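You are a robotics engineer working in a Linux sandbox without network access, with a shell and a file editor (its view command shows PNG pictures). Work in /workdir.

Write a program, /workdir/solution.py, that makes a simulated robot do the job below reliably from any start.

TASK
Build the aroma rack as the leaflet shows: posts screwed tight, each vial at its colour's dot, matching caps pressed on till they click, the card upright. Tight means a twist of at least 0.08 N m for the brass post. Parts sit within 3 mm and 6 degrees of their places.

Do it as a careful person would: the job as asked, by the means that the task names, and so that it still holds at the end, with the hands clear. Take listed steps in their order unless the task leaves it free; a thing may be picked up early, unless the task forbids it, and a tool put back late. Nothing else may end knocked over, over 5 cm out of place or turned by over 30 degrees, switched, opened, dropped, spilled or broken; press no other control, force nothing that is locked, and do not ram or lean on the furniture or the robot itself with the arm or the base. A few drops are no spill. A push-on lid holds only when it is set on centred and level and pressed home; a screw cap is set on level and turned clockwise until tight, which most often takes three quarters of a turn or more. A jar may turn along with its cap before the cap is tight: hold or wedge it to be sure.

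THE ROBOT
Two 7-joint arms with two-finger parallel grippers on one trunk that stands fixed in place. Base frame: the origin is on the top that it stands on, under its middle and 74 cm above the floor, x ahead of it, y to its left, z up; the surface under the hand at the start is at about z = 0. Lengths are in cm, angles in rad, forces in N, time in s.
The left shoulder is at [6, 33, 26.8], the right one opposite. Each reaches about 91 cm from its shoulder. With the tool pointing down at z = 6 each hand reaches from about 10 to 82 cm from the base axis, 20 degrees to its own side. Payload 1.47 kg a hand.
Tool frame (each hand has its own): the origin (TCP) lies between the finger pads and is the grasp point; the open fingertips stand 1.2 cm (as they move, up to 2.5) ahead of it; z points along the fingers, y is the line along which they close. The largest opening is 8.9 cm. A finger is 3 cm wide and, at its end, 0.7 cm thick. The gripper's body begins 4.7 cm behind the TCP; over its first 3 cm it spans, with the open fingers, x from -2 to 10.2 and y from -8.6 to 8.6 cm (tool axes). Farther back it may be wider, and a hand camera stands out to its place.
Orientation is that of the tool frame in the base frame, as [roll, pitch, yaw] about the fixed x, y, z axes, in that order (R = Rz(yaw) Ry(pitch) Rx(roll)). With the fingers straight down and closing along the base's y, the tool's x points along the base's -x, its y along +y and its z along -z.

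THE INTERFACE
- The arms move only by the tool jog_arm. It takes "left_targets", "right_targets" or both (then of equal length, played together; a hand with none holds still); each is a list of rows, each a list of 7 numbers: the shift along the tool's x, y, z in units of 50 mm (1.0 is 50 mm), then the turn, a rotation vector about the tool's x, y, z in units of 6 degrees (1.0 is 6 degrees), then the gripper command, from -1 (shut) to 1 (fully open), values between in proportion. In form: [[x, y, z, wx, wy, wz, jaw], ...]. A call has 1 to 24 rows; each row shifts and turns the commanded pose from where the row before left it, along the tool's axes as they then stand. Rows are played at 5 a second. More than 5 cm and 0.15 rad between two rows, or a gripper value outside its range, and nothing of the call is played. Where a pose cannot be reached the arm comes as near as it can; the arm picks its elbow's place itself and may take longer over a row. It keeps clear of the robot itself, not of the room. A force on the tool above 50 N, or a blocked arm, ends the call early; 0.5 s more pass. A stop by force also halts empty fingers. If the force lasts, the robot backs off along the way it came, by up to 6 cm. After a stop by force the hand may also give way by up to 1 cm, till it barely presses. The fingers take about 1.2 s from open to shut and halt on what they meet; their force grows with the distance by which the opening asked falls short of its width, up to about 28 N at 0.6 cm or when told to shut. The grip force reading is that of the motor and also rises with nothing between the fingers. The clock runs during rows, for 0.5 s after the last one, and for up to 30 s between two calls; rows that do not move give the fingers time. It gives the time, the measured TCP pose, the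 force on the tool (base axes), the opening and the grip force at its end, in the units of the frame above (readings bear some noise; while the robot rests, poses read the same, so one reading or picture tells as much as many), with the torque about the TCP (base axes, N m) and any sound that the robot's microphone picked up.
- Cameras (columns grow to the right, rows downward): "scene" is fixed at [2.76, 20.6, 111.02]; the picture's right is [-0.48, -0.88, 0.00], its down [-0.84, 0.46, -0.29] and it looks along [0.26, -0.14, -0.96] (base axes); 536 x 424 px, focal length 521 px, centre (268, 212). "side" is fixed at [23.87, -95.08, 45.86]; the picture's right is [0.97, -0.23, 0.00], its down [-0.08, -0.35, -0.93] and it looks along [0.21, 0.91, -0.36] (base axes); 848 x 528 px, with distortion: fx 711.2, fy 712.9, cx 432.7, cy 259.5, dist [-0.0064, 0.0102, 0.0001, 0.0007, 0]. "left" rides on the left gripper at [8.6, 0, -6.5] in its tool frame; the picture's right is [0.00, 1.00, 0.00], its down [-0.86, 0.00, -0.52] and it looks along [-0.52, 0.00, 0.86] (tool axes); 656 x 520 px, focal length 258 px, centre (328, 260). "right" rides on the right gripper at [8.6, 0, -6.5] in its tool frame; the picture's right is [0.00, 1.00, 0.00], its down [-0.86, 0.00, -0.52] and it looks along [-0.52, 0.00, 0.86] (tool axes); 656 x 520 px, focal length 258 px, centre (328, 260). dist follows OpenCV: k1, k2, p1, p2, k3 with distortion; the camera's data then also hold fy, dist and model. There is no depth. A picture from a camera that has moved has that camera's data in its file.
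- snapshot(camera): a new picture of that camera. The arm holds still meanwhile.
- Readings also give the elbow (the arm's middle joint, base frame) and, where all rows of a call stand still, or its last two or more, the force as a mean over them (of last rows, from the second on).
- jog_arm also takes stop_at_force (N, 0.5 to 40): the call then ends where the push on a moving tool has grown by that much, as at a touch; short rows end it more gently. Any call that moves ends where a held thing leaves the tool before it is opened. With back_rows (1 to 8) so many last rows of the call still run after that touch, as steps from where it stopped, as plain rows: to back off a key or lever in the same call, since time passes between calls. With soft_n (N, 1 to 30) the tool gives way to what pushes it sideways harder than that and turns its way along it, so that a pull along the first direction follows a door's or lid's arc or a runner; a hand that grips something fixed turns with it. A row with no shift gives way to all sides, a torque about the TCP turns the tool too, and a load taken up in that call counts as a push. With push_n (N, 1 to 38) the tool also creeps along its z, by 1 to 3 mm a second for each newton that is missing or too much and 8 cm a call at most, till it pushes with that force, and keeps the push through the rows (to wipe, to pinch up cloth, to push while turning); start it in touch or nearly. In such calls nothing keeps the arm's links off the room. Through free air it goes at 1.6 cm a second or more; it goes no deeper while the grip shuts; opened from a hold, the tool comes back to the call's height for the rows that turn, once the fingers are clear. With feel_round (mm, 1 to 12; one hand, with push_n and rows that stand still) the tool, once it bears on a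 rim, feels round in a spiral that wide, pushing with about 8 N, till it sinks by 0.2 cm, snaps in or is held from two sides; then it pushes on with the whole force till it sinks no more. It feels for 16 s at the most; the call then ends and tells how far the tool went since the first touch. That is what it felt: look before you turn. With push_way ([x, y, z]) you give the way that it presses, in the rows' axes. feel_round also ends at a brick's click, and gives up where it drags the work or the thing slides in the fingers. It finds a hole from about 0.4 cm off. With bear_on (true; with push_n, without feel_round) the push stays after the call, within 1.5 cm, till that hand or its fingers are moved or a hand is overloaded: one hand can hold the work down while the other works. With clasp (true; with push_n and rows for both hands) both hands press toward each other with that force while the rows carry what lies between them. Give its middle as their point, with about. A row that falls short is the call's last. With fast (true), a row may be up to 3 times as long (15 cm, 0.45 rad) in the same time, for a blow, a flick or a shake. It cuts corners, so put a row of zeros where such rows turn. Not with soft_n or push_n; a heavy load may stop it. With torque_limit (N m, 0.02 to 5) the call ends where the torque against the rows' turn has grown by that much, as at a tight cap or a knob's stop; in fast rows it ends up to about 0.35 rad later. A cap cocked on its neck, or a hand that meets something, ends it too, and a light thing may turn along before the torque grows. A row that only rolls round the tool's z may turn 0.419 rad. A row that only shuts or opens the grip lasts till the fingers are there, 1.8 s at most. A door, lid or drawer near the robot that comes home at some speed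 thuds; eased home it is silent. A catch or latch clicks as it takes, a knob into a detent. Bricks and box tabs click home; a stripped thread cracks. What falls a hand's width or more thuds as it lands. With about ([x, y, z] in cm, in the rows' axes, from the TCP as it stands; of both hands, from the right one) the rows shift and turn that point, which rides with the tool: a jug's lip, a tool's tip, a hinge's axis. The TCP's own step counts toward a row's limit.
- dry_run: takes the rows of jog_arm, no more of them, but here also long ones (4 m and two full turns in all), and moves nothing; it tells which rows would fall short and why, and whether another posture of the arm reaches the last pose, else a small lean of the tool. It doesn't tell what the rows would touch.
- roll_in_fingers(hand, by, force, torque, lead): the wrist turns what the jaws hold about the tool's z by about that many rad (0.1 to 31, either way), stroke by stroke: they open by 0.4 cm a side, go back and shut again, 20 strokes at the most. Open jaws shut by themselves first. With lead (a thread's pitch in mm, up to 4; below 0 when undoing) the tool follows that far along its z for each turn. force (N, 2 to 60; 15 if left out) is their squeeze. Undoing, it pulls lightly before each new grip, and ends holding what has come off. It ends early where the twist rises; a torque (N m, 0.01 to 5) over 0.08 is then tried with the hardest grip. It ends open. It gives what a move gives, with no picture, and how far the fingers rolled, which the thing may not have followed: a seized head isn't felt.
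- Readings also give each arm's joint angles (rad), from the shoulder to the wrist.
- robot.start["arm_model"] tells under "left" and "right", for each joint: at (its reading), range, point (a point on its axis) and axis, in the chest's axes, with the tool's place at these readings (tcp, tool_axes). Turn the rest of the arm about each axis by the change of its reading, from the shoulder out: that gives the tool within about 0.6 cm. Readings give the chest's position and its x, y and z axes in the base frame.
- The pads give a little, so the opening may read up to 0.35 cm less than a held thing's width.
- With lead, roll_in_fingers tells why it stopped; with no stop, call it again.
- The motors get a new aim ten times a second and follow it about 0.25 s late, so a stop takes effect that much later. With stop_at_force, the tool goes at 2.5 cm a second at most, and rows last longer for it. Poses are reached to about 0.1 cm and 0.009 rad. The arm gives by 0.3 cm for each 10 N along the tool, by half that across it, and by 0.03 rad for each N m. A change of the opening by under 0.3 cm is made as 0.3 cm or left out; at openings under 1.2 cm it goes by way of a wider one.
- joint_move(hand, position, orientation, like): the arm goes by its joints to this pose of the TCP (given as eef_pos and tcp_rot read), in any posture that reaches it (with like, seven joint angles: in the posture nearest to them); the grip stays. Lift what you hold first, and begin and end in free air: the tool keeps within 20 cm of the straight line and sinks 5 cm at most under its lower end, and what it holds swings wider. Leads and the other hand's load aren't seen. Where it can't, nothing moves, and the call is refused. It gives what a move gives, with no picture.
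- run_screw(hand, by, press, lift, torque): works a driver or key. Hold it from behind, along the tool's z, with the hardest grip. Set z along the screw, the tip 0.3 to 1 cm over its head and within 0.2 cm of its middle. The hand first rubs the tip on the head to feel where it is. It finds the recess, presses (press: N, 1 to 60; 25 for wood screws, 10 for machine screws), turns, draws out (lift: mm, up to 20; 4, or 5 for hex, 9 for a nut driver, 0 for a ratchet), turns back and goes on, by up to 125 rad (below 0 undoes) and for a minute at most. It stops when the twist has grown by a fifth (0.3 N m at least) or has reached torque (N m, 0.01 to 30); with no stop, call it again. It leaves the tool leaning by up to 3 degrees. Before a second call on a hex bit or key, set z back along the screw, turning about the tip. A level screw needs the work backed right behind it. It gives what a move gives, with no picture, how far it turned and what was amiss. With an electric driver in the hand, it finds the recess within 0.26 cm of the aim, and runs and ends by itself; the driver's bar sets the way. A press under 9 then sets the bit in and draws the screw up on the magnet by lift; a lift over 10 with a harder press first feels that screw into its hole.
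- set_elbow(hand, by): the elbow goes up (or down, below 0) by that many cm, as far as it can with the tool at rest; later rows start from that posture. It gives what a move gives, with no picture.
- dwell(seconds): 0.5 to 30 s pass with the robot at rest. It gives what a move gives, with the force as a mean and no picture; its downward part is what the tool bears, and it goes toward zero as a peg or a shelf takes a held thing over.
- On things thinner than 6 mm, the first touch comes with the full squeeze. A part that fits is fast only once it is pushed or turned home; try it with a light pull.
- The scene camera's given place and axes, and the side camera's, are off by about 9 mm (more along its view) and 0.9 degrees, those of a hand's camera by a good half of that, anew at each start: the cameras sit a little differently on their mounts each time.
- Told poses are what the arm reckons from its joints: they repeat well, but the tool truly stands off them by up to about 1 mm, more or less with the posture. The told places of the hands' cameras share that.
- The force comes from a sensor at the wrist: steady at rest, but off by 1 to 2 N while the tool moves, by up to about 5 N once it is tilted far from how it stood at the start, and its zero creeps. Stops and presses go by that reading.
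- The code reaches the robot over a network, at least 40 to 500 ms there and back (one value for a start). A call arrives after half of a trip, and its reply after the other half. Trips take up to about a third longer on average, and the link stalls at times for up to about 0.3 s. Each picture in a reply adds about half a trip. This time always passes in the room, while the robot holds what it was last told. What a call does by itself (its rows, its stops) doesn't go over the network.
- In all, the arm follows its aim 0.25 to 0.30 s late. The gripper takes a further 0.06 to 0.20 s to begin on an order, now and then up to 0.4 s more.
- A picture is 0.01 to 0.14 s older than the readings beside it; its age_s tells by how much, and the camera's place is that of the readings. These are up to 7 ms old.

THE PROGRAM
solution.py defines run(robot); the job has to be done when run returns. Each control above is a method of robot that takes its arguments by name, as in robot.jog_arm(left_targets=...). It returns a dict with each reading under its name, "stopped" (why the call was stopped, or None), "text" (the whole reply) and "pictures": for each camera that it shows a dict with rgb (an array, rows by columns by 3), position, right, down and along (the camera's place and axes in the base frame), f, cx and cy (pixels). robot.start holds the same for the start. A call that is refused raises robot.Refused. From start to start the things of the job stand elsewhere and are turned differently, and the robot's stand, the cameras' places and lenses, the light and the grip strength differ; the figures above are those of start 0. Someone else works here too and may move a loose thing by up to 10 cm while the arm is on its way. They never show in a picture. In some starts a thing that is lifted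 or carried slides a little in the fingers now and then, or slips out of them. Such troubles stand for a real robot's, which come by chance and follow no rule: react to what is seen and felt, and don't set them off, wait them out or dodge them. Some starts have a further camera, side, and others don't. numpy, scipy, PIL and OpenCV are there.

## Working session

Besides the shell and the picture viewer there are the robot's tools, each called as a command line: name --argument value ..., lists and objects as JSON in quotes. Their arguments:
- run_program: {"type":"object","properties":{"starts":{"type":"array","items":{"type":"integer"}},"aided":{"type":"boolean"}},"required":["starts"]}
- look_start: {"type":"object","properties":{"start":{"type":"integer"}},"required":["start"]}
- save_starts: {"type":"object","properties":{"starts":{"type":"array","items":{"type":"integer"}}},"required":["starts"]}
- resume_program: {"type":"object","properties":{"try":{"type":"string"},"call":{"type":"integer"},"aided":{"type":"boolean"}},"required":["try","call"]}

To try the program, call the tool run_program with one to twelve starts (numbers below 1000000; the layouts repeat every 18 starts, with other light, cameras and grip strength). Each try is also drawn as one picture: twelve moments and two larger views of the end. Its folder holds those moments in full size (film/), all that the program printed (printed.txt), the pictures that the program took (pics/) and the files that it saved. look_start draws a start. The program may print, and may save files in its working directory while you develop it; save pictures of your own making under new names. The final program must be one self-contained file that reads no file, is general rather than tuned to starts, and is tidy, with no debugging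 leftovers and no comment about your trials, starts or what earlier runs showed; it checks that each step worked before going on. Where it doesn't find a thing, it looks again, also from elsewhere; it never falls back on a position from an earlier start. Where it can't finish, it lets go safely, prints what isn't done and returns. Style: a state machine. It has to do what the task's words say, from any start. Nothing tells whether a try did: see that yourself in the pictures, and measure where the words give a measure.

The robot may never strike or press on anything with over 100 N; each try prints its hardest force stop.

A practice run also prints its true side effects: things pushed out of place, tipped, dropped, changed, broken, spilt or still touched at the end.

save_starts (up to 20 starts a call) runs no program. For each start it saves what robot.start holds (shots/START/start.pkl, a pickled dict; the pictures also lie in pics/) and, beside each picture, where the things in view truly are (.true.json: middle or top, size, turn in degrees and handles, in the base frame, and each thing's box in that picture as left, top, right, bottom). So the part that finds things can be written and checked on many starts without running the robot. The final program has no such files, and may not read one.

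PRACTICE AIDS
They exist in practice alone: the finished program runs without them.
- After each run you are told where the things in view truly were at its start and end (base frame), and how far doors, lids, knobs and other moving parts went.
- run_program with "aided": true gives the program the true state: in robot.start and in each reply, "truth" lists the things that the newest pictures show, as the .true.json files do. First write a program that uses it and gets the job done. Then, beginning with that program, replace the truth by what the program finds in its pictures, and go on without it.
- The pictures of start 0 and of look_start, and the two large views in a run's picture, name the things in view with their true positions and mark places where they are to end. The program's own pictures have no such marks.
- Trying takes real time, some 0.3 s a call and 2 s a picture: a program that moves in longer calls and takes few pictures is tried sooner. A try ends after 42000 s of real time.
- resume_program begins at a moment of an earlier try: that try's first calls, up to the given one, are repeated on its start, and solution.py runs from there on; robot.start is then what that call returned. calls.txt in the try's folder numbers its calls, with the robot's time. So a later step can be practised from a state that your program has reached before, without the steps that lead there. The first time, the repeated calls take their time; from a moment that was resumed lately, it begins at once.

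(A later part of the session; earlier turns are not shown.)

```bash
cd /workdir; cat src/f_see.py src/h_eyes.py
```

```text
# ---------------------------------------------------------------------------------------------
# Pictures, and fitting the parts' outlines to their edges
# ---------------------------------------------------------------------------------------------

CHANNEL_WEIGHTS = np.array([1.0, 1.5, 1.5], np.float32)
CLEAR_EDGE = 2.0
# Each colour's hue in degrees, and the chroma from which it stands out from wood and board.
HUES = {"red": (23, 9), "yellow": (93, 24), "green": (150, 3), "purple": (-50, 6)}
# How far, in cm, one round after the other of a fit looks for edges.
CLOSE = (0.15, 0.1, 0.06, 0.05, 0.05)
NEAR = (0.4, 0.3, 0.2) + CLOSE
WIDE = (1.2, 1.0, 0.8, 0.6, 0.5) + NEAR


def finger_solids(opening):
    """What the gripper hides of its own camera's picture, in the tool frame."""
    tip, pad = reach_of_tips(opening), opening / 2
    solids = [box((8.0, 30, 6), z=-10.5)]
    for side in (-1, 1):
        solids += [box((3.3, 0.95, 2.0), 0, side * (pad + 0.35), tip - 1.85),
                   box((3.5, 1.6, 4.0), 0, side * (pad + 0.65), tip - 5.3),
                   box((4.2, 6.5, 5.0), 0, side * (pad + 2.6), tip - 8.9)]
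    return solids


class View:
    """A hand camera's picture; mounts holds what is known of how each camera sits off its place."""

    def __init__(self, picture, told, hand, tool, opening, mounts):
        self.told, self.hand, self.tool, self.mounts = told, hand, tool, mounts
        self.focus = float(picture["f"])
        self.centre = np.array([picture["cx"], picture["cy"]], float) - 0.5
        self.rgb = cv2.GaussianBlur(np.asarray(picture["rgb"])[:, :, :3].astype(np.float32) / 255, (0, 0), 0.7)
        self.lab = cv2.cvtColor(self.rgb, cv2.COLOR_RGB2Lab) * CHANNEL_WEIGHTS
        self.size = np.array(self.rgb.shape[1::-1])
        self.fingers = [solid.moved(tool) for solid in finger_solids(opening)]
        pixels = np.mgrid[:self.size[0]:8, :self.size[1]:8].T
        rays = np.dstack([(pixels - self.centre) / self.focus, np.ones(pixels.shape[:2])])
        clear = self.shows(apply(self.frame, 40 * rays.reshape(-1, 3)), border=-1).reshape(pixels.shape[:2])
        self.clear = cv2.erode(clear.astype(np.float32), None)

    @property
    def frame(self):
        return self.told @ self.mounts[self.hand]

    def likeness(self, colour):
        """How much each pixel looks like the colour, from 0 to 1."""
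        light, a, b = cv2.split(self.lab / CHANNEL_WEIGHTS)
        warmth = np.log((self.rgb[..., 0] + self.rgb[..., 1] + 0.06) / (2 * self.rgb[..., 2] + 0.06))
        if colour == "warm":
            terms = [warmth + 0.3]
        elif colour == "brass":
            usual = np.median(warmth[::8, ::8][(self.clear > 0) & (b[::8, ::8] > np.percentile(b[::8, ::8], 30))])
            terms = [(warmth - usual - 0.12) / 0.3, (b - 1.3 * np.abs(a)) / 5]
        elif colour == "black":
            terms = [(7 - b) / 4, (b + 14) / 4, (8 - np.abs(a)) / 4, (62 - light) / 15]
        else:
            hue, least = HUES[colour]
            cos, sin = math.cos(hue * DEG), math.sin(hue * DEG)
            terms = [(a * cos + b * sin - 1.5 * np.abs(b * cos - a * sin) - least) / 10]
        return np.clip(np.min(terms, 0), 0, 1)

    def project(self, points):
        local = apply(inverse(self.frame), points)
        return self.centre + self.focus * local[..., :2] / np.maximum(local[..., 2:], 0.1)

    def shows(self, points, solids=(), border=4):
        pixels, eye = self.project(points), self.frame[:3, 3]
        shown = ((pixels > border) & (pixels < self.size - 1 - border)).all(-1)
        for solid in (*solids, *self.fingers):
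            if shown.any():
                shown[shown] = ~solid.hides(points[shown], eye)
        return shown

    @staticmethod
    def read(image, pixels):
        """The image's values at a two-dimensional array of pixels."""
        return cv2.remap(image, pixels.astype(np.float32), None, cv2.INTER_LINEAR, borderMode=cv2.BORDER_REPLICATE)

    def edges(self, points, tangents, reach):
        """Looks across each stretch of outline: its normal, and the offset and strength of the edge."""
        pixels = self.project(points)
        along = unit(self.project(points + 0.01 * tangents) - pixels)
        across = along[:, ::-1] * (1, -1)
        steps = np.arange(-math.ceil(reach) - 2, math.ceil(reach) + 2.1, 0.5)
        line = pixels[:, None] + steps[:, None] * across[:, None]
        profile = sum(self.read(self.lab, line + shift * along[:, None]) for shift in (-1.2, 0, 1.2)) / 3
        slope = np.linalg.norm(profile[:, 4:] - profile[:, :-4], axis=-1) / 2
        before, middle, after = slope[:, :-2], slope[:, 1:-1], slope[:, 2:]
        offsets = steps[3:-3] + 0.25 * (after - before) / np.maximum(2 * middle - before - after, 1e-6)
        strength = middle ** 2 / (middle ** 2 + CLEAR_EDGE ** 2) * np.sqrt(middle / (slope.max(1)[:, None] + 1e-6))
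        strength *= (middle >= before) & (middle > after)
        best = np.argmax(strength * np.exp(-(steps[3:-3] / reach) ** 2), 1)
        rows = np.arange(len(points))
        return across, np.clip(offsets[rows, best], -reach - 1, reach + 1), strength[rows, best]


class Outline:
    """The edges of a shape, as points with tangents; those of round sides depend on the eye."""

    def __init__(self, solids, spacing):
        self.solids, self.spacing = solids, spacing
        self.points, self.tangents, self.sides = np.zeros((0, 3)), np.zeros((0, 3)), []

    def add(self, points, tangents):
        self.points = np.vstack([self.points, points])
        self.tangents = np.vstack([self.tangents, np.broadcast_to(tangents, np.shape(points))])
        return self

    def spread(self, start, end):
        count = max(1, round(length(end - start) / self.spacing))
        return start + (np.arange(count)[:, None] + 0.5) / count * (end - start)

    def line(self, start, end):
        start, end = np.array(start, float), np.array(end, float)
        return self.add(self.spread(start, end), unit(end - start))

    def rectangle(self, size, x, y, z):
        corners = np.array([(-1, -1, 0), (1, -1, 0), (1, 1, 0), (-1, 1, 0)]) * (size[0] / 2, size[1] / 2, 0)
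        for start, end in zip(corners, np.roll(corners, 1, 0)):
            self.line(start + (x, y, z), end + (x, y, z))
        return self

    def uprights(self, size):
        for x, y in itertools.product((-size[0] / 2, size[0] / 2), (-size[1] / 2, size[1] / 2)):
            self.line((x, y, 0), (x, y, size[2]))
        return self.rectangle(size, 0, 0, 0)

    def circles(self, radius, xs, y, z):
        count = max(10, round(2 * math.pi * radius / min(self.spacing, 0.45)))
        outward = np.array([level(angle) for angle in np.arange(count) * 2 * math.pi / count])
        for x in xs:
            self.add(radius * outward + (x, y, z), np.cross(EZ, outward))
        return self

    def drum(self, radius, low, high, ends=(0, 1)):
        self.sides.append((radius, self.spread(low * EZ, high * EZ)))
        for end in ends:
            self.circles(radius, [0], 0, (low, high)[end])
        return self

    def joined(self, other, shift):
        """This outline together with another, which is shifted."""
        both = Outline(self.solids + [solid.moved(pose(shift)) for solid in other.solids], self.spacing)
        return both.add(self.points, self.tangents).add(other.points + shift, other.tangents)

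    def seen(self, frame, view, hiders=()):
        """The points and tangents, in the base frame, that the view shows of the shape."""
        points, tangents = [self.points], [self.tangents]
        eye = apply(inverse(frame), view.frame[:3, 3])
        for radius, axis in self.sides:
            if length(eye[:2]) > 1.5 * radius:
                for side in (-1, 1):
                    points.append(axis + radius * level(heading(eye) + side * math.acos(radius / length(eye[:2]))))
                    tangents.append(np.tile(EZ, (len(axis), 1)))
        points, tangents = apply(frame, np.vstack(points)), np.vstack(tangents) @ frame[:3, :3].T
        shown = view.shows(points, [*hiders, *(solid.moved(frame) for solid in self.solids)])
        return points[shown], tangents[shown]


def board_outline():
    outline = Outline([], 1.0).rectangle(BOARD, 0, 0, BOARD_TOP)
    for x, y in BOARD_RINGS:
        outline.circles(RING_RADIUS, [x], y, BOARD_TOP + RING_HEIGHT)
    return outline


OUTLINES = {
    "board": board_outline(),
    "base": Outline(SHAPES["base"], 0.8).rectangle(BASE, 0, 0, BASE[2])
    .circles(HOLE_RADIUS, ROW_X + HOLES, ROW_Y, BASE[2]).circles(DOT_RIM_RADIUS, ROW_X + HOLES, DOT_Y, DOT_Z)
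    .circles(DOT_RADIUS, ROW_X + HOLES, DOT_Y, DOT_Z).rectangle(HOLDER, SLOT_X, ROW_Y, BASE[2] + HOLDER[2]),
    "rail": Outline(SHAPES["rail"], 0.6).rectangle(RAIL, 0, 0, RAIL[2]).circles(HOLE_RADIUS, HOLES, 0, RAIL[2])
    .circles(PIN_HOLE_RADIUS, (-PIN_HOLE_X, PIN_HOLE_X), 0, RAIL[2]),
    "card": Outline(SHAPES["card"], 0.3).rectangle(CARD, 0, 0, CARD[2]).uprights(CARD),
    "post": Outline(SHAPES["post"], 0.2).drum(POST_RADIUS, 0, POST_SHOULDER)
    .drum(PIN_RADIUS, POST_SHOULDER, PIN_TOP, []).circles(0.2, [0], 0, POST_LENGTH),
    "vial": Outline(SHAPES["vial"], 0.2).drum(VIAL_RADIUS, *BAND).drum(STOPPER_RADIUS, *STOPPER),
    "cap": Outline(SHAPES["cap"], 0.2).drum(CAP_RADIUS, 0, CAP_RIM)}
OUTLINES["rack"] = OUTLINES["base"].joined(OUTLINES["rail"], (ROW_X, ROW_Y, BASE[2] + POST_SHOULDER))


def fit(outline, frame, views, doubt, reaches=NEAR, pivot=None, hiders=(), calibrate=None):
    """Moves an outline onto the edges in the views; gives its pose.

    doubt says how far the pose may be off along and about the axes of the pivot.  With calibrate,
    the doubt of the cameras' mounts, these are corrected as well.
    """
    pivot = pose(frame[:3, 3]) if pivot is None else pivot
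    mounts = views[0].mounts
    hands = sorted({view.hand for view in views}) if calibrate is not None else []
    prior = np.concatenate([doubt] + [calibrate] * len(hands)) ** -2.0
    total = np.concatenate([np.zeros(6)] + [[*mounts[h][:3, 3], *turn_vector(mounts[h][:3, :3])] for h in hands])
    in_pivot = inverse(pivot) @ frame
    for distance in reaches:
        normal, pull = np.diag(prior), -prior * total
        for view in views:
            points, tangents = outline.seen(frame, view, hiders)
            if len(points) < 4:
                continue
            camera = view.frame
            local = apply(inverse(camera), points)
            reach = float(np.clip(distance * view.focus / local[:, 2].mean(), 1.5, 20))
            across, offsets, strength = view.edges(points, tangents, reach)
            slope = np.column_stack([across, -(across * local[:, :2]).sum(1) / local[:, 2]])
            slope *= view.focus / local[:, 2:]
            turned = slope @ camera[:3, :3].T @ pivot[:3, :3]
            rows = np.zeros((len(points), len(prior)))
            rows[:, :6] = np.hstack([turned, np.cross(apply(inverse(pivot), points) - total[:3], turned)])
            if hands:
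                first = 6 + 6 * hands.index(view.hand)
                rows[:, first:first + 6] = -np.hstack([slope, np.cross(local, slope)])
            weights = strength / (1 + (2 * offsets / reach) ** 2) / (0.6 * reach) ** 2
            normal += rows.T @ (weights[:, None] * rows)
            pull += rows.T @ (weights * offsets)
        total = total + np.linalg.solve(normal, pull)
        frame = pivot @ twist(total[:6]) @ in_pivot
        for index, hand in enumerate(hands, 1):
            mounts[hand] = twist(total[6 * index:6 * index + 6])
    return frame


def support(outline, frame, views, hiders=()):
    """How well edges bear out the outline, from 0 to 1, and in how many whole views' worth."""
    found, count = 0.0, 0
    for view in views:
        points, tangents = outline.seen(frame, view, hiders)
        if len(points) >= 4:
            _, offsets, strength = view.edges(points, tangents, 2.0)
            found += (strength * np.exp(-offsets ** 2 / 2)).sum()
            count += len(points)
    return found / max(count, 1), count / len(outline.points)


# ---------------------------------------------------------------------------------------------
# Looking
# ---------------------------------------------------------------------------------------------

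CAMERA, SIGHT = np.array([8.6, 0, -6.5]), unit([-0.27, 0, 0.96])
# Where the right hand looks over its half of the table (x, y, yaw in degrees); the left mirrors it.
SURVEY = ((32, -36, 0), (28, -46, 90), (26, -18, -90), (24, -8, 0), (42, -12, 0), (30, -10, 100))
# Places on the right that the survey shows badly or not at all; those on the left mirror them.
NOOKS = ((2, -20), (4, -46), (-6, -32), (14, -52), (12, -24), (12, 0), (34, -52), (54, -20), (54, 0))
# From which sides each camera looks at the base to be calibrated (yaw, pitch, roll in degrees).
CALIBRATION = ((-100, 22, 0), (-100, -22, 0), (0, 0, 25), (0, 0, -25), (100, 22, 0), (100, -22, 0))
SURE = 0.4


def camera_pose(picture):
    axes = np.array([picture["right"], picture["down"], picture["along"]], float).T
    return pose(picture["position"], Rotation.from_matrix(axes).as_matrix())


def aimed_at(point, rotation, distance):
    return pose(point - rotation @ (CAMERA + distance * SIGHT), rotation)


class Eyes:
    """Takes pictures with the hand cameras and keeps the world's poses true to them."""

    def __init__(self, body):
        self.body, self.planner, self.world = body, body.planner, body.planner.world
        self.mounts = {hand: np.eye(4) for hand in HANDS}
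        self.tool_from_camera = {hand: inverse(camera_pose(body.reading["pictures"][hand])) @ body.tool(hand)
                                 for hand in HANDS}

    def snap(self, hand):
        picture = self.body.robot.snapshot(camera=hand)["pictures"][hand]
        told = camera_pose(picture)
        return View(picture, told, hand, told @ self.tool_from_camera[hand], self.body.opening(hand), self.mounts)

    def visit(self, hands, tools, costs):
        """Takes a picture from the cheapest of the tool poses that a hand gets to; gives [view] or []."""
        body, tools, options = self.body, np.array(tools), []
        free = np.flatnonzero(np.min(self.planner.hand_gaps(tools, OPEN), 0) > 1.9)
        free = free[np.argsort(np.asarray(costs)[free], kind="stable")[:40]]
        for hand in hands if len(free) else ():
            postures, strain = self.planner.postures(hand, tools[free, None], OPEN)
            effort = 0.1 * np.abs(postures - body.posture(hand)).max(1) + 0.4 * body.is_parked(hand)
            options += [(cost, hand, tools[index], posture) for cost, index, posture
                        in zip(strain + effort + np.asarray(costs)[free], free, postures) if cost < np.inf]
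        for _, hand, tool, posture in sorted(options, key=lambda option: option[0])[:2]:
            try:
                body.reach(hand, tool, posture)
            except NoWay as trouble:
                note("visit", trouble)
                continue
            body.set_jaw(hand, OPEN)
            return [self.snap(hand)]
        note("no view", hands, tools[0, :3, 3])
        return []

    def survey(self, hand, lean=-15):
        side, views = 1 if hand == "right" else -1, []
        for x, y, yaw in SURVEY:
            tools = [pose((x, (y + inward) * side, 24), tool_down(yaw * side * DEG, lean * DEG))
                     for inward in (0, 4, 8, 12)]
            views += self.visit([hand], tools, 0.1 * np.arange(4))
        return views

    def calibrate(self, views):
        """Finds how the cameras sit on the hands by looking at the base from many sides."""
        world, close = self.world, []
        target = apply(world.base.pose, (ROW_X, 0, BASE[2]))
        for hand in sorted(HANDS, key=self.body.is_parked):
            bearing = heading(target - self.planner.arms[hand].foot)
            for yaw, pitch, roll in CALIBRATION:
                tools = [aimed_at(target, tool_down(bearing + (yaw + swing) * DEG, pitch * share * DEG,
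                                                    roll * share * DEG), distance)
                         for distance, share, swing in itertools.product((18, 22), (1, 0.6), (0, 20, -20))]
                close += self.visit([hand], tools, 0.1 * np.arange(len(tools)))
        frame = fit(OUTLINES["base"], world.base.pose, views + close, doubt_of(1, 0.6, 0.06, 0.05), WIDE,
                    calibrate=MOUNT_DOUBT)
        score = merit(world.base, frame, close or views, [])
        note("calibrated", score, len(close), *[np.r_[m[:3, 3], turn_vector(m[:3, :3]) / DEG] for m in self.mounts.values()],
             part=world.base, frame=frame)
        if score < 0.6:
            self.mounts.update({hand: np.eye(4) for hand in HANDS})
            raise Trouble("the cameras could not be calibrated")
        world.set_base(frame)

    def look_at(self, point, earlier=(), without=(), axis=None, distances=(15, 19, 24)):
        """A close, unhindered view of the point, from another side than the earlier views and across the axis."""
        tools = np.array([aimed_at(point, tool_down(yaw * DEG, pitch * DEG), distance) for distance in distances
                          for yaw in range(0, 360, 30) for pitch in (-30, -15, 0, 15)])
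        eyes = (tools @ (*CAMERA, 1))[:, :3]
        sights = unit(eyes - point)
        costs = 0.04 * np.linalg.norm(eyes - point, axis=1) + 2 * np.maximum(0, 0.85 - sights[:, 2])
        for view in earlier:
            costs += 3 * np.maximum(0, 0.7 - np.linalg.norm(sights - unit(view.frame[:3, 3] - point), axis=1))
        if axis is not None:
            costs += 2 * np.abs(sights @ axis)
        around = point + np.vstack([np.zeros(3), 1.5 * np.eye(3)[:2], -1.5 * np.eye(3)[:2]])
        solids = [solid for solid in self.world.things(without) + self.world.frame + self.world.room()
                  if solid.distance(point) < 25]
        costs += [0.6 * np.any([solid.hides(around, eye) for solid in solids] or [[False]], 0).sum() for eye in eyes]
        return self.visit(HANDS, tools, costs)

    def study(self, part):
        """Looks closely at a round part from two sides and fits it afresh; tells whether it is there."""
        views, lying = [], is_lying(part.pose)
        for _ in range(2):
            views += self.look_at(middle_of(part), views, [part], part.pose[:3, 2] if lying else None)
        if lying and views:
            starts = [shifted(part.pose, slide * part.pose[:3, 2]) for slide in (0, -0.6, 0.6)]
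            part.pose = best_lying(part, starts, views, self.world, self.world.things([part]))
        self.review(views, [part])
        return bool(views) and (self.confirm(part, views) or self.detect([part], views, middle_of(part)))

    def appearance(self, part):
        """The part's outline and what may hide it; base and rail count as one once they are joined."""
        world = self.world
        if part is world.base and world.rail.seat is not None:
            return OUTLINES["rack"], world.things([world.base, world.rail])
        return OUTLINES[part.kind], world.things([part])

    def refit(self, part, views):
        """Fits a resting part again from where it was: how well that holds, and its pose."""
        (outline, hiders), frame = self.appearance(part), part.pose
        if part.kind not in PAINTED:
            loose = tilt(frame) > 0.7 * DEG
            doubt = doubt_of(0.3, 0.05 if loose else 0.005, 0.01 if loose else 0.0005, 0.03)
            frame = fit(outline, frame, views, doubt, hiders=hiders)
        elif is_lying(frame):
            frame = fit_lying(outline, frame, middle_of(part), views, NEAR, hiders, 0.02, 0.01)
        else:
            frame = fit(outline, frame, views, doubt_of(0.4, 0.005, 0.003, 1e-3), hiders=hiders)
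        return merit(part, frame, views, hiders, outline), frame

    def confirm(self, part, views, least=SURE):
        """Moves a resting part to where the views show it; tells whether it is about where it was."""
        score, frame = self.refit(part, views)
        note("confirm", part.name, score, frame[:3, 3] - part.pose[:3, 3], part=part, frame=frame)
        if score > least:
            self.world.place(part, frame)
        return score > least

    def in_view(self, part, views):
        """How much of the part's outline the views should show."""
        outline, hiders = self.appearance(part)
        return max([len(outline.seen(part.pose, view, hiders)[0]) / len(outline.points) for view in views
                    if length(view.frame[:3, 3] - middle_of(part)) < 28 + 0.5 * SHAPES[part.kind][0].half[0]], default=0)

    def review(self, views, without):
        """Brings the board and the loose parts up to date that the views show well; notes those that are gone."""
        world = self.world
        if views:
            world.board = fit(OUTLINES["board"], world.board, views, doubt_of(0.03, 1e-3, 1e-4, 3e-4), CLOSE,
                              hiders=world.things())
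        for part in world.parts:
            if part not in without and part.pose is not None and part.seat is None and self.in_view(part, views) > 0.45:
                score, frame = self.refit(part, views)
                if score > SURE:
                    world.place(part, frame)
                elif score < SURE / 2:
                    note("doubt", part.name, score, part=part, frame=part.pose)
                    part.doubted = True

    def detect(self, parts, views, around=None, fallen=True):
        """Searches the views for parts of one kind, all over or around a point; tells whether all were found."""
        world, kind = self.world, parts[0].kind
        top = TopView() if around is None else patch_around(around, 16 + SHAPES[kind][0].half[0])
        for part in parts:
            if part.pose is not None:
                part.last = middle_of(part)
            world.place(part, None)
        if kind not in PAINTED:
            finder = {"base": find_base, "rail": find_rail, "card": find_card}[kind]
            world.place(parts[0], finder(views, world, top))
        else:
            frames = find_standing(parts, views, world, top)
            found = allot(parts, frames, views, world)
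            for group in [parts] if kind == "post" else [[part] for part in parts]:
                if fallen and (kind == "post" or found.get(group[0], (0,))[0] < 0.55):
                    frames += find_lying(group, views, world, top)
            for part, (score, frame) in allot(parts, frames, views, world).items():
                note("detect", part.name, score, frame[:3, 3], part=part, frame=frame) if score < 0.55 or len(parts) == 1 else None
                world.place(part, frame if score > SURE else None)
        return all(part.pose is not None for part in parts)

    def seek(self, part):
        """Looks for a part: where it was last, then all over the table, then in every nook."""
        last, views = part.last if part.pose is None else middle_of(part), []
        if last is not None:
            last = np.array([*last[:2], 1.5])
            for distances in ((26, 30), (26, 30), (20, 26, 32)):
                views += self.look_at(last, views, [part], distances=distances)
                if len(views) > 1 and self.detect([part], views, last):
                    return
            for hand in sorted(HANDS, key=self.body.is_parked):
                views = self.survey(hand, -5)
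                if views and self.detect([part], views):
                    return
        side = 1 if part.kind in ("cap", "card") else -1
        for x, y in [(x, y * mirror) for mirror in (side, -side) for x, y in NOOKS]:
            point = np.array([x, y, 1.0])
            views = self.look_at(point, distances=(22, 28, 34))
            views += self.look_at(point, views, distances=(22, 28, 34))
            if views and self.detect([part], views, point):
                return
        raise Hopeless(f"the {part.name} is nowhere to be seen")
```

```bash
cd /workdir; cat src/i_grip.py src/j_hands.py
```

```text
# ---------------------------------------------------------------------------------------------
# Choosing grips
# ---------------------------------------------------------------------------------------------

WIDTHS = {"base": BASE[1], "rail": RAIL[1], "card": CARD[1], "post": 2 * POST_RADIUS, "vial": 2 * VIAL_RADIUS,
          "cap": 2 * CAP_RADIUS}
PAD_HALF, PAD_LENGTH = 1.5, 3.0

Grip = namedtuple("Grip", "cost tool width opening")
Way = namedtuple("Way", "cost frame tool rise posture")
Carry = namedtuple("Carry", "cost hand grip pick place")


def with_plays(cost, tips, rotation, width):
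    """A grip with the fingertips' middle at tips: approached wide open, and barely open for tight places."""
    tool = pose(tips - rotation[:, 2] * reach_of_tips(width), rotation)
    return [Grip(cost + extra, tool, width, min(OPEN, width + 2 * play)) for play, extra in ((0.8, 0.0), (0.3, 0.9))]


def end_grips(kind, lowest, pitches, short=0.0):
    """Grips from above the upper end of a round part, down to that height and so far short of its axis."""
    grips = []
    for pitch in pitches:
        rotation, lean = tool_down(0, pitch * DEG), abs(math.sin(pitch * DEG))
        tips = EZ * (lowest + PAD_HALF * lean) + EX * np.sign(rotation[0, 2]) * (1.3 * lean - short)
        grips += with_plays(abs(pitch) / 20 + 2 * short, tips, rotation, WIDTHS[kind])
    return grips


def side_grips(kind, heights, pitches, best_pitch):
    """Grips across a round part, centred at the heights, no deeper than they can be while it lies."""
    grips, axis = [], np.outer(np.arange(-4, 4, 0.05), EZ)
    for (rank, height), pitch, less in itertools.product(enumerate(heights), pitches, (0.0, 0.22)):
        for rotation in (tool_down(0, pitch * DEG), tool_down(0, -pitch * DEG)):
            depth = min(1.0, WIDTHS[kind] / 2 - 0.16) - less - PAD_HALF * abs(math.cos(pitch * DEG))
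            tips = EX * np.sign(rotation[0, 2]) * depth
            local = (axis - tips) @ rotation
            held = axis[(np.abs(local[:, 0]) < PAD_HALF) & (local[:, 2] < 0) & (local[:, 2] > -PAD_LENGTH)]
            cost = 0.3 * rank + abs(pitch - best_pitch) / 25 + 5 * less
            grips += with_plays(cost, tips + height * EZ - held.mean(0), rotation, WIDTHS[kind])
    return grips


def lengthwise_grips(kind):
    """Grips on both ends of a round part that lies; they serve where its sides cannot be reached."""
    grips = []
    for (shift, depth, cost), sense in itertools.product(((0, 0.6, 1.5), (1.0, 0.45, 2), (-1.0, 0.45, 2)), (1, -1)):
        rotation = np.column_stack([sense * EY, sense * EZ, EX])
        grips += with_plays(cost, np.array([depth, shift, HEIGHTS[kind] / 2]), rotation, HEIGHTS[kind])
    return grips if HEIGHTS[kind] < OPEN - 1 else []


def flat_grips(kind, lowest, offsets, pitches):
    """Grips from above across the width of the base, the rail or the card."""
    grips = []
    for (rank, x), pitch, yaw in itertools.product(enumerate(offsets), pitches, (0, math.pi)):
        tips = np.array([x, 0, lowest + PAD_HALF * abs(math.sin(pitch * DEG))])
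        grips += with_plays(abs(pitch) / 20 + 0.3 * rank, tips, tool_down(yaw, pitch * DEG), WIDTHS[kind])
    return grips


def symmetries(kind, angles=range(0, 360, 15)):
    angles = angles if kind in PAINTED else (0, 180) if kind == "rail" else (0,)
    return np.array([flat_pose(0, 0, 0, angle * DEG) for angle in angles])


def spun_level(frame):
    """The pose of a round part that lies, turned about its axis so that its y is level."""
    across = unit(np.cross(EZ, frame[:3, 2]))
    return pose(frame[:3, 3], np.column_stack([np.cross(across, frame[:3, 2]), across, frame[:3, 2]]))


def symmetric(*angles):
    return [sign * angle for angle in angles for sign in ((1, -1) if angle else (1,))]


# Grips with which a part goes into its seat, and for round parts those to stand it up or lay it down.
SEAT_GRIPS = {
    "base": flat_grips("base", 0.4, (1, 3, -1, 5), symmetric(0, 15, 30)),
    "rail": flat_grips("rail", 0.16, symmetric(0, 2.2, 4.4, 6.6), (0,)),
    "card": flat_grips("card", 6.6, (0,), symmetric(0, 15, 30)),
    "post": end_grips("post", 1.7, (0,)),
    "vial": end_grips("vial", 7.0, symmetric(0, 15, 30)),
    "cap": end_grips("cap", 0.25, (0,))}
STAND_GRIPS = {
    "post": end_grips("post", 1.7, symmetric(0, 15, 30, 45)) + side_grips("post", (3.2, 2.4), (65, 50, 78), 65),
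    "vial": end_grips("vial", 6.0, symmetric(0, 15, 30, 45)) + side_grips("vial", (6.0, 7.0, 5.0, 7.8), (65, 50, 78), 65),
    "cap": end_grips("cap", 0.25, symmetric(0, 15, 30, 45, 60)) + side_grips("cap", (1.0,), (50, 40, 62), 50)
    + end_grips("cap", 0.2, symmetric(2, 12, 22, 32), 0.9)}
LAY_GRIPS = {kind: side_grips(kind, heights, (90, 75, 105, 60, 120, 45, 135), 90) + lengthwise_grips(kind)
             for kind, heights in (("post", (2.2, 3.3, 1.0)), ("vial", (4.6, 3.6, 5.6, 2.6, 6.6, 1.6, 7.6)), ("cap", (0.85,)))}
DETOUR = 2.5


class GripPlanner:
    """Finds a hand and a grip with which a part can be both taken and set where it has to go."""

    def __init__(self, planner):
        self.planner, self.world, self.avoid = planner, planner.world, []

    def rise(self, part, frame):
        """How far over this pose the hand, with the part or without, is clear of the things around."""
        middle = middle_of(part, frame)
        around = {"base": 22, "rail": 17}.get(part.kind, 9)
        tops = [solid.frame[2, 3] + solid.extent[2] for solid in self.world.things([part])
                if solid.distance(np.array([*middle[:2], solid.frame[2, 3]])) < around]
        return max([6.0] + [top + 2.8 - min(frame[2, 3], middle[2]) for top in tops])

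    def squeeze(self, part, tools, grip, least=0.14):
        """What it costs that the hand comes near things on its way down to the tools; inf if too near."""
        costs = 5 * np.abs(tools[:, 2, 1])
        costs[(np.abs(tools[:, 2, 1]) > 0.4) | (tools[:, 2, 2] > -0.15)] = np.inf
        for failed in self.avoid:
            costs += 1.5 * (np.abs(tools - failed)[:, :3].max(1) < (0.3, 0.3, 0.3, 0.6)).all(1)
        for width, heights in ((grip.width, (0,)), (grip.opening, (0,)), (grip.opening, (0, 1, 2.2, 3.5, 5, 7))):
            todo = np.flatnonzero(costs < np.inf)
            if len(todo):
                line = np.stack([shifted(tools[todo], height * EZ) for height in heights], 1)
                ground, others = (gaps.min(1) for gaps in self.planner.hand_gaps(line, width, [part]))
                costs[todo] += np.where((ground > least - 0.06) & (others > least), 2 * np.maximum(0, 0.7 - others) ** 2, np.inf)
        return costs

    def open_ways(self, part, places, grip, facing=None):
        """The ways down to the places, given as (cost, pose), on which the hand has room."""
        ways = []
        for cost, frame in places:
            if part.kind in PAINTED and is_lying(frame):
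                frames = spun_level(frame) @ symmetries(part.kind, np.add.outer((0, 180), (0, 7, -7, 15, -15)).ravel())
            else:
                frames = frame @ symmetries(part.kind)
            tools, rise = frames @ grip.tool, self.rise(part, frame)
            costs = cost + self.squeeze(part, tools, grip)
            if facing is not None:
                costs += 0.1 * np.clip(((tools[:, :3, 3] - facing) * tools[:, :3, 0])[:, :2].sum(1), 0, 12)
            ways += [Way(*way, rise, None) for way in zip(costs, frames, tools) if way[0] < np.inf]
        return sorted(ways, key=lambda way: way.cost)[:60]

    def best_way(self, hand, ways, opening):
        lines = np.array([[shifted(way.tool, share * way.rise * EZ) for share in (1, 0.5, 0)] for way in ways])
        postures, costs = self.planner.postures(hand, lines, opening)
        costs += [way.cost for way in ways]
        best = int(np.argmin(costs))
        return ways[best]._replace(cost=costs[best], posture=postures[best])

    def carry(self, part, goals, grips, facing=None):
        """The cheapest carry of the part to one of the goals, given as (cost, pose); None if there is none."""
        best = None
        for grip in sorted(grips, key=lambda grip: grip.cost):
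            if best is not None and best.cost < grip.cost + 0.6:
                break
            picks = self.open_ways(part, [(0.0, part.pose)], grip)
            places = self.open_ways(part, goals, grip, facing) if picks else []
            for hand in HANDS if places else ():
                pick = self.best_way(hand, picks, grip.opening)
                if pick.cost < np.inf:
                    place = self.best_way(hand, places, grip.opening)
                    cost = grip.cost + pick.cost + place.cost
                    if cost < (np.inf if best is None else best.cost):
                        best = Carry(cost, hand, grip, pick, place)
        return best

    def room_for(self, part, frames, margin):
        """The gap, up to the margin, that the part would have to other things at each of the poses."""
        return clearance(self.world.things([part]) + self.world.frame + self.world.room(),
                         place_spheres(frames, COVERS[part.kind]), margin)

    def stands(self, part, near, count=3):
        """Free places on the board, as (cost, pose), to stand a round part on; close to the point is cheap."""
        world = self.world
        frames = world.board @ np.array([flat_pose(x, y, BOARD_TOP) for x in range(-12, 13, 2) for y in range(-34, 35, 2)])
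        points = frames[:, :3, 3]
        costs = 0.01 * np.linalg.norm(points - near, axis=1) + 0.4 * (6 - self.room_for(part, frames, 6.0))
        costs += 0.03 * np.abs(points[:, 0] - 35) + 0.02 * np.maximum(0, np.abs(points[:, 1]) - 20)
        chosen = []
        for index in np.argsort(costs):
            if len(chosen) < count and all(length(points[index] - points[other]) > 7 for other in chosen):
                chosen.append(index)
        return [(costs[index] - costs.min(), frames[index]) for index in chosen]

    def couches(self, part, near):
        """Free places, as (cost, pose), to lay a round part down on."""
        radius, half = PAINTED[part.kind][0], HEIGHTS[part.kind] / 2
        return [(cost, axis_pose(frame[:3, 3] + radius * EZ - half * level(yaw), level(yaw)))
                for cost, frame in self.stands(part, near, 2) for yaw in np.arange(0, 360, 45) * DEG]

    def bed_costs(self, frames):
        """How ill each pose suits the base: it has to lie wholly on the board, clear of things and in easy reach."""
        corners = place_spheres(frames, sphere_grid((-19, 19), (-3.9, 3.9), (0,), 0))[..., :3]
        gaps, rows = self.room_for(self.world.base, frames, 4.0), frames @ (ROW_X, 0, 0, 1)
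        swept = place_spheres(frames, sphere_grid((ROW_X - PIN_HOLE_X, ROW_X + PIN_HOLE_X), (ROW_Y,), (9.5,), 5.5))
        gaps = np.minimum(gaps, 4 * clearance(self.world.things([self.world.base]) + self.world.frame, swept, 1.0))
        costs = 0.5 * (4 - gaps) + 0.12 * np.abs(rows[:, 0] - 30) + 0.03 * np.abs(rows[:, 1]) + np.abs(frames[:, 0, 0])
        return np.where(self.world.on_board(corners, 0.3).all(1) & (gaps > 0.8), costs, np.inf)

    def beds(self, count=6):
        """The best places for the base, as (cost, pose)."""
        world = self.world
        yaw = math.copysign(math.pi / 2, heading((inverse(world.board) @ world.base.pose)[:3, 0]))
        frames = world.board @ np.array([flat_pose(x, y, BOARD_TOP, yaw + skew * DEG) for x in range(-11, 11)
                                         for y in range(-12, 13, 2) for skew in symmetric(0, 10, 20)])
        costs = self.bed_costs(frames)
        return [(costs[index], frames[index]) for index in np.argsort(costs)[:count] if costs[index] < np.inf]

    def base_carry(self):
        """A carry that puts the base flat on the board in easy reach; None if it lies well enough."""
        base, beds = self.world.base, self.beds()
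        here = self.bed_costs(base.pose[None])[0] if tilt(base.pose) < 0.7 * DEG else np.inf
        if not beds or here < beds[0][0] + 1.0:
            return None
        carry = self.carry(base, beds, SEAT_GRIPS["base"])
        if carry is None and here == np.inf:
            raise Hopeless("the base cannot be gripped")
        return carry

    def next_carry(self, part, seats):
        """The next carry on the part's way to a seat: that seat, or None for a place in between, and the carry."""
        base, kind, options = self.world.base.pose, part.kind, []
        if part.pose[2, 2] > 0.7:
            for seat in seats:
                carry = self.carry(part, [(0.0, base @ seat)], SEAT_GRIPS[kind], apply(base, (ROW_X, 0, 0)))
                options += [(carry.cost, seat, carry)] if carry else []
        detour = DETOUR if options else 0.0
        if kind in PAINTED:
            near = (part.pose[:3, 3] + apply(base, seats[0][:3, 3])) / 2
            for goals, grips in ((self.stands, STAND_GRIPS), (self.couches, LAY_GRIPS)):
                if all(option[0] > detour + 0.5 for option in options):
                    carry = self.carry(part, goals(part, near), grips[kind])
                    options += [(carry.cost + detour, None, carry)] if carry else []
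                detour += DETOUR
        return min(options, key=lambda option: option[0], default=(0, None, None))[1:]


# ---------------------------------------------------------------------------------------------
# Taking and setting down
# ---------------------------------------------------------------------------------------------

TOUCH = 5.0
# How far a held part may have moved: as the fingers shut, while they hold it, and once it has slid.
# The axes are those of the finger pads, with z downward.
SHUT_DOUBT = np.array([0.03, 0.03, 0.003, 0.003, 0.003, 0.003])
HELD_DOUBT = np.array([0.003, 0.003, 0.05, 0.001, 0.003, 0.001])
SLID_DOUBT = np.array([0.02, 0.003, 0.15, 0.001, 0.05, 0.001])
SLIDES = [(0.35, 0), (0.8, 0), (1.3, 0)] + [(0.2, swing * DEG) for swing in symmetric(6, 14, 24)]
# The offsets at which a part that has caught on a rim is lowered again, along and across the pads.
FEELERS = 0.1 * np.array([(0, 0), (1, 0), (-1, 0), (0, 1), (0, -1), (2, 0), (-2, 0), (0, 2), (0, -2)])
HOLDER_DEPTHS = {"post": RING_HEIGHT, "vial": CUP_HEIGHT, "card": CARD_STAND[2]}


class Hands:
    """Takes a part, carries it and sets it down, looking and feeling at each step."""

    def __init__(self, body, eyes):
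        self.body, self.eyes, self.world = body, eyes, eyes.world
        self.grips = GripPlanner(body.planner)
        self.part = self.carry = self.hand = self.origin = self.width = None

    @property
    def is_holding(self):
        return self.hand is not None and self.body.load[self.hand] is not None

    def matched(self, frame, like):
        """The part's pose, turned about its own symmetry to be nearest to the other pose."""
        if self.part.kind in PAINTED:
            return pose(frame[:3, 3], align(like[:3, 2], frame[:3, 2]) @ like[:3, :3])
        return min(frame @ symmetries(self.part.kind), key=lambda option: gap(option, like)[1])

    def tool_for(self, frame):
        return frame @ inverse(self.body.load[self.hand][1])

    def held_pose(self):
        return self.body.tool(self.hand) @ self.body.load[self.hand][1]

    def height_over(self, frame):
        return self.held_pose()[2, 3] - frame[2, 3]

    def approach(self, part, carry):
        """Brings the open fingers down around the part, having looked again where it is."""
        body, eyes, hand, grip, way = self.body, self.eyes, carry.hand, carry.grip, carry.pick
        self.part, self.carry, self.hand = part, carry, hand
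        self.grips.avoid.append(way.tool)
        body.reach(hand, shifted(way.tool, way.rise * EZ), way.posture)
        body.set_jaw(hand, OPEN)
        views = [eyes.snap(hand)]
        eyes.review(views, [part])
        if not eyes.confirm(part, views, SURE / 2 if part.kind in PAINTED else SURE):
            raise Lost(part, "is not at its place")
        tool = self.matched(part.pose, way.frame) @ grip.tool
        if self.grips.squeeze(part, tool[None], grip, 0.04)[0] == np.inf:
            raise Trouble(f"the {part.name} needs another grip")
        body.jaw[hand] = grip.opening
        body.go(hand, shifted(tool, way.rise * EZ), speed=6, settle=5)
        body.retreat[hand] = body.aim[hand]
        if not body.move(hand, tool, stop_at_force=TOUCH):
            note("touched", body.tool(hand)[:3, 3] - tool[:3, 3], sound(body))
            if not body.reading["stopped"] or gap(body.tool(hand), tool)[0] > 0.25:
                raise Lost(part, "could not be reached")
            body.go(hand, shifted(body.aim[hand], 0.08 * EZ))
        close = [eyes.snap(hand)]
        if eyes.in_view(part, close) > 0.25:
            if eyes.refit(part, close)[0] < SURE / 3 or not eyes.confirm(part, views + close, SURE / 2):
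                raise Lost(part, "has left its place")
        self.origin = self.matched(part.pose, way.frame)
        aside = (self.origin @ grip.tool - body.tool(hand))[:3, 3] * (1, 1, 0)
        if length(aside) > 0.05:
            body.go(hand, shifted(body.aim[hand], aside), stop_at_force=TOUCH)
        body.heard = []

    def lift(self):
        """Shuts the fingers on the part and raises it clear of the things around."""
        body, part, hand, grip = self.body, self.part, self.hand, self.carry.grip
        self.width = body.set_jaw(hand, 0.0)
        note("grip", self.width, body.reading[hand + "_grip_force"], body.force(hand))
        if not -min(0.45, grip.width / 2) < self.width - grip.width < 0.25:
            raise Lost(part, "is not between the fingers")
        body.load[hand] = part, inverse(body.tool(hand)) @ self.origin
        self.check_load(SHUT_DOUBT)
        body.go(hand, shifted(body.aim[hand], 2.5 * EZ), speed=4, settle=0)
        body.back_off(hand)
        self.check_load()
        self.grips.avoid.pop()

    def feel_load(self):
        if self.body.opening(self.hand) < self.width - min(0.4, self.width / 2):
            self.part.last, self.part.pose = middle_of(self.part, self.held_pose()), None
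            self.body.load[self.hand] = None
            raise Lost(self.part, "has slipped out of the fingers")

    def check_load(self, doubt=HELD_DOUBT):
        """Makes sure that the part is still held, and finds how it sits in the fingers; gives the view."""
        self.feel_load()
        part, in_hand = self.body.load[self.hand]
        view, hiders = self.eyes.snap(self.hand), self.world.things([part])
        across = view.tool[:3, 1]
        along = unit(np.cross(EZ, across))
        pinch = pose(apply(view.tool, 1.5 * EZ), np.column_stack([along, across, np.cross(along, across)]))

        def fitted(slide, swing, leeway):
            start = pinch @ pose(slide * EZ, turn(swing * EY)) @ inverse(pinch) @ view.tool @ in_hand
            frame = fit(OUTLINES[part.kind], start, [view], leeway, NEAR, pinch, hiders)
            return merit(part, frame, [view], hiders), frame

        score, frame = fitted(0, 0, doubt)
        if score < 0.55:
            best = max((fitted(*slide, SLID_DOUBT) for slide in SLIDES), key=lambda option: option[0])
            score, frame = best if best[0] > score + 0.18 else (score, frame)
        found = inverse(view.tool) @ frame
        note("in hand", score, found[:3, 3] - in_hand[:3, 3],
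             turn_vector(found[:3, :3] @ in_hand[:3, :3].T) / DEG, self.body.opening(self.hand), part=part, frame=frame)
        self.body.load[self.hand], part.pose = (part, found), frame
        return view

    def bring(self, way):
        """Carries the part to the top of the way down and gives a view from there."""
        body, hand = self.body, self.hand
        body.reach(hand, shifted(way.tool, way.rise * EZ), way.posture)
        body.rest()
        body.retreat[hand] = body.aim[hand]
        return self.check_load()

    def lower(self, frame, entry, home):
        """Lowers the part from over a rim that is entry above the pose until it bears less than home above it."""
        body, hand = self.body, self.hand
        across = unit(body.tool(hand)[:3, 1] * (1, 1, 0))
        for x, y in FEELERS if entry else FEELERS[:1]:
            goal = shifted(self.tool_for(frame), x * np.cross(EZ, across) + y * across)
            if body.move(hand, shifted(goal, (entry + 0.5) * EZ), speed=3, stop_at_force=TOUCH):
                body.move(hand, shifted(goal, -0.6 * EZ), speed=1.5, stop_at_force=TOUCH)
            self.feel_load()
            note("lowered", (x, y), body.tool(hand)[:3, 3] - goal[:3, 3], body.force(hand), sound(body))
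            if self.height_over(frame) > home:
                self.check_load()
            if self.height_over(frame) < home:
                return
            body.go(hand, shifted(body.aim[hand], max(0.3, entry + 0.6 - self.height_over(frame)) * EZ), speed=3)
        raise Trouble(f"the {self.part.name} does not go down to its place")

    def release(self, frame):
        self.body.set_jaw(self.hand, self.carry.grip.opening)
        self.body.load[self.hand] = None
        self.body.take_aim(self.hand)
        self.world.place(self.part, frame)

    def set_down(self, way, frame, entry=0.0):
        """Carries the held part to a free place, lowers it until it bears and lets go."""
        hand, part = self.hand, self.part
        self.eyes.review([self.bring(way)], [part])
        self.lower(frame, entry, 0.8)
        self.release(frame)
        self.body.back_off(hand)
        if not self.eyes.confirm(part, [self.eyes.snap(hand)], SURE / 2):
            raise Lost(part, "did not stay where it was set")

    def put_back(self):
        """Sets the held part down where it was taken from."""
        self.feel_load()
        entry = 0.0 if is_lying(self.origin) else HOLDER_DEPTHS.get(self.part.kind, 0.0)
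        self.set_down(self.carry.pick, self.origin, entry)

    def put_aside(self):
        """Lowers the held part where the hand is until it bears on something, and lets go."""
        body, hand = self.body, self.hand
        body.retreat[hand] = body.aim[hand]
        body.move(hand, shifted(body.aim[hand], -self.held_pose()[2, 3] * EZ), stop_at_force=TOUCH)
        self.release(self.held_pose())
        self.part.doubted = True

    def withdraw(self):
        """Opens an empty hand that is down among the things and lifts it clear."""
        if self.hand is not None and self.body.retreat[self.hand] is not None:
            self.body.set_jaw(self.hand, self.carry.grip.opening)
            self.body.back_off(self.hand)
```

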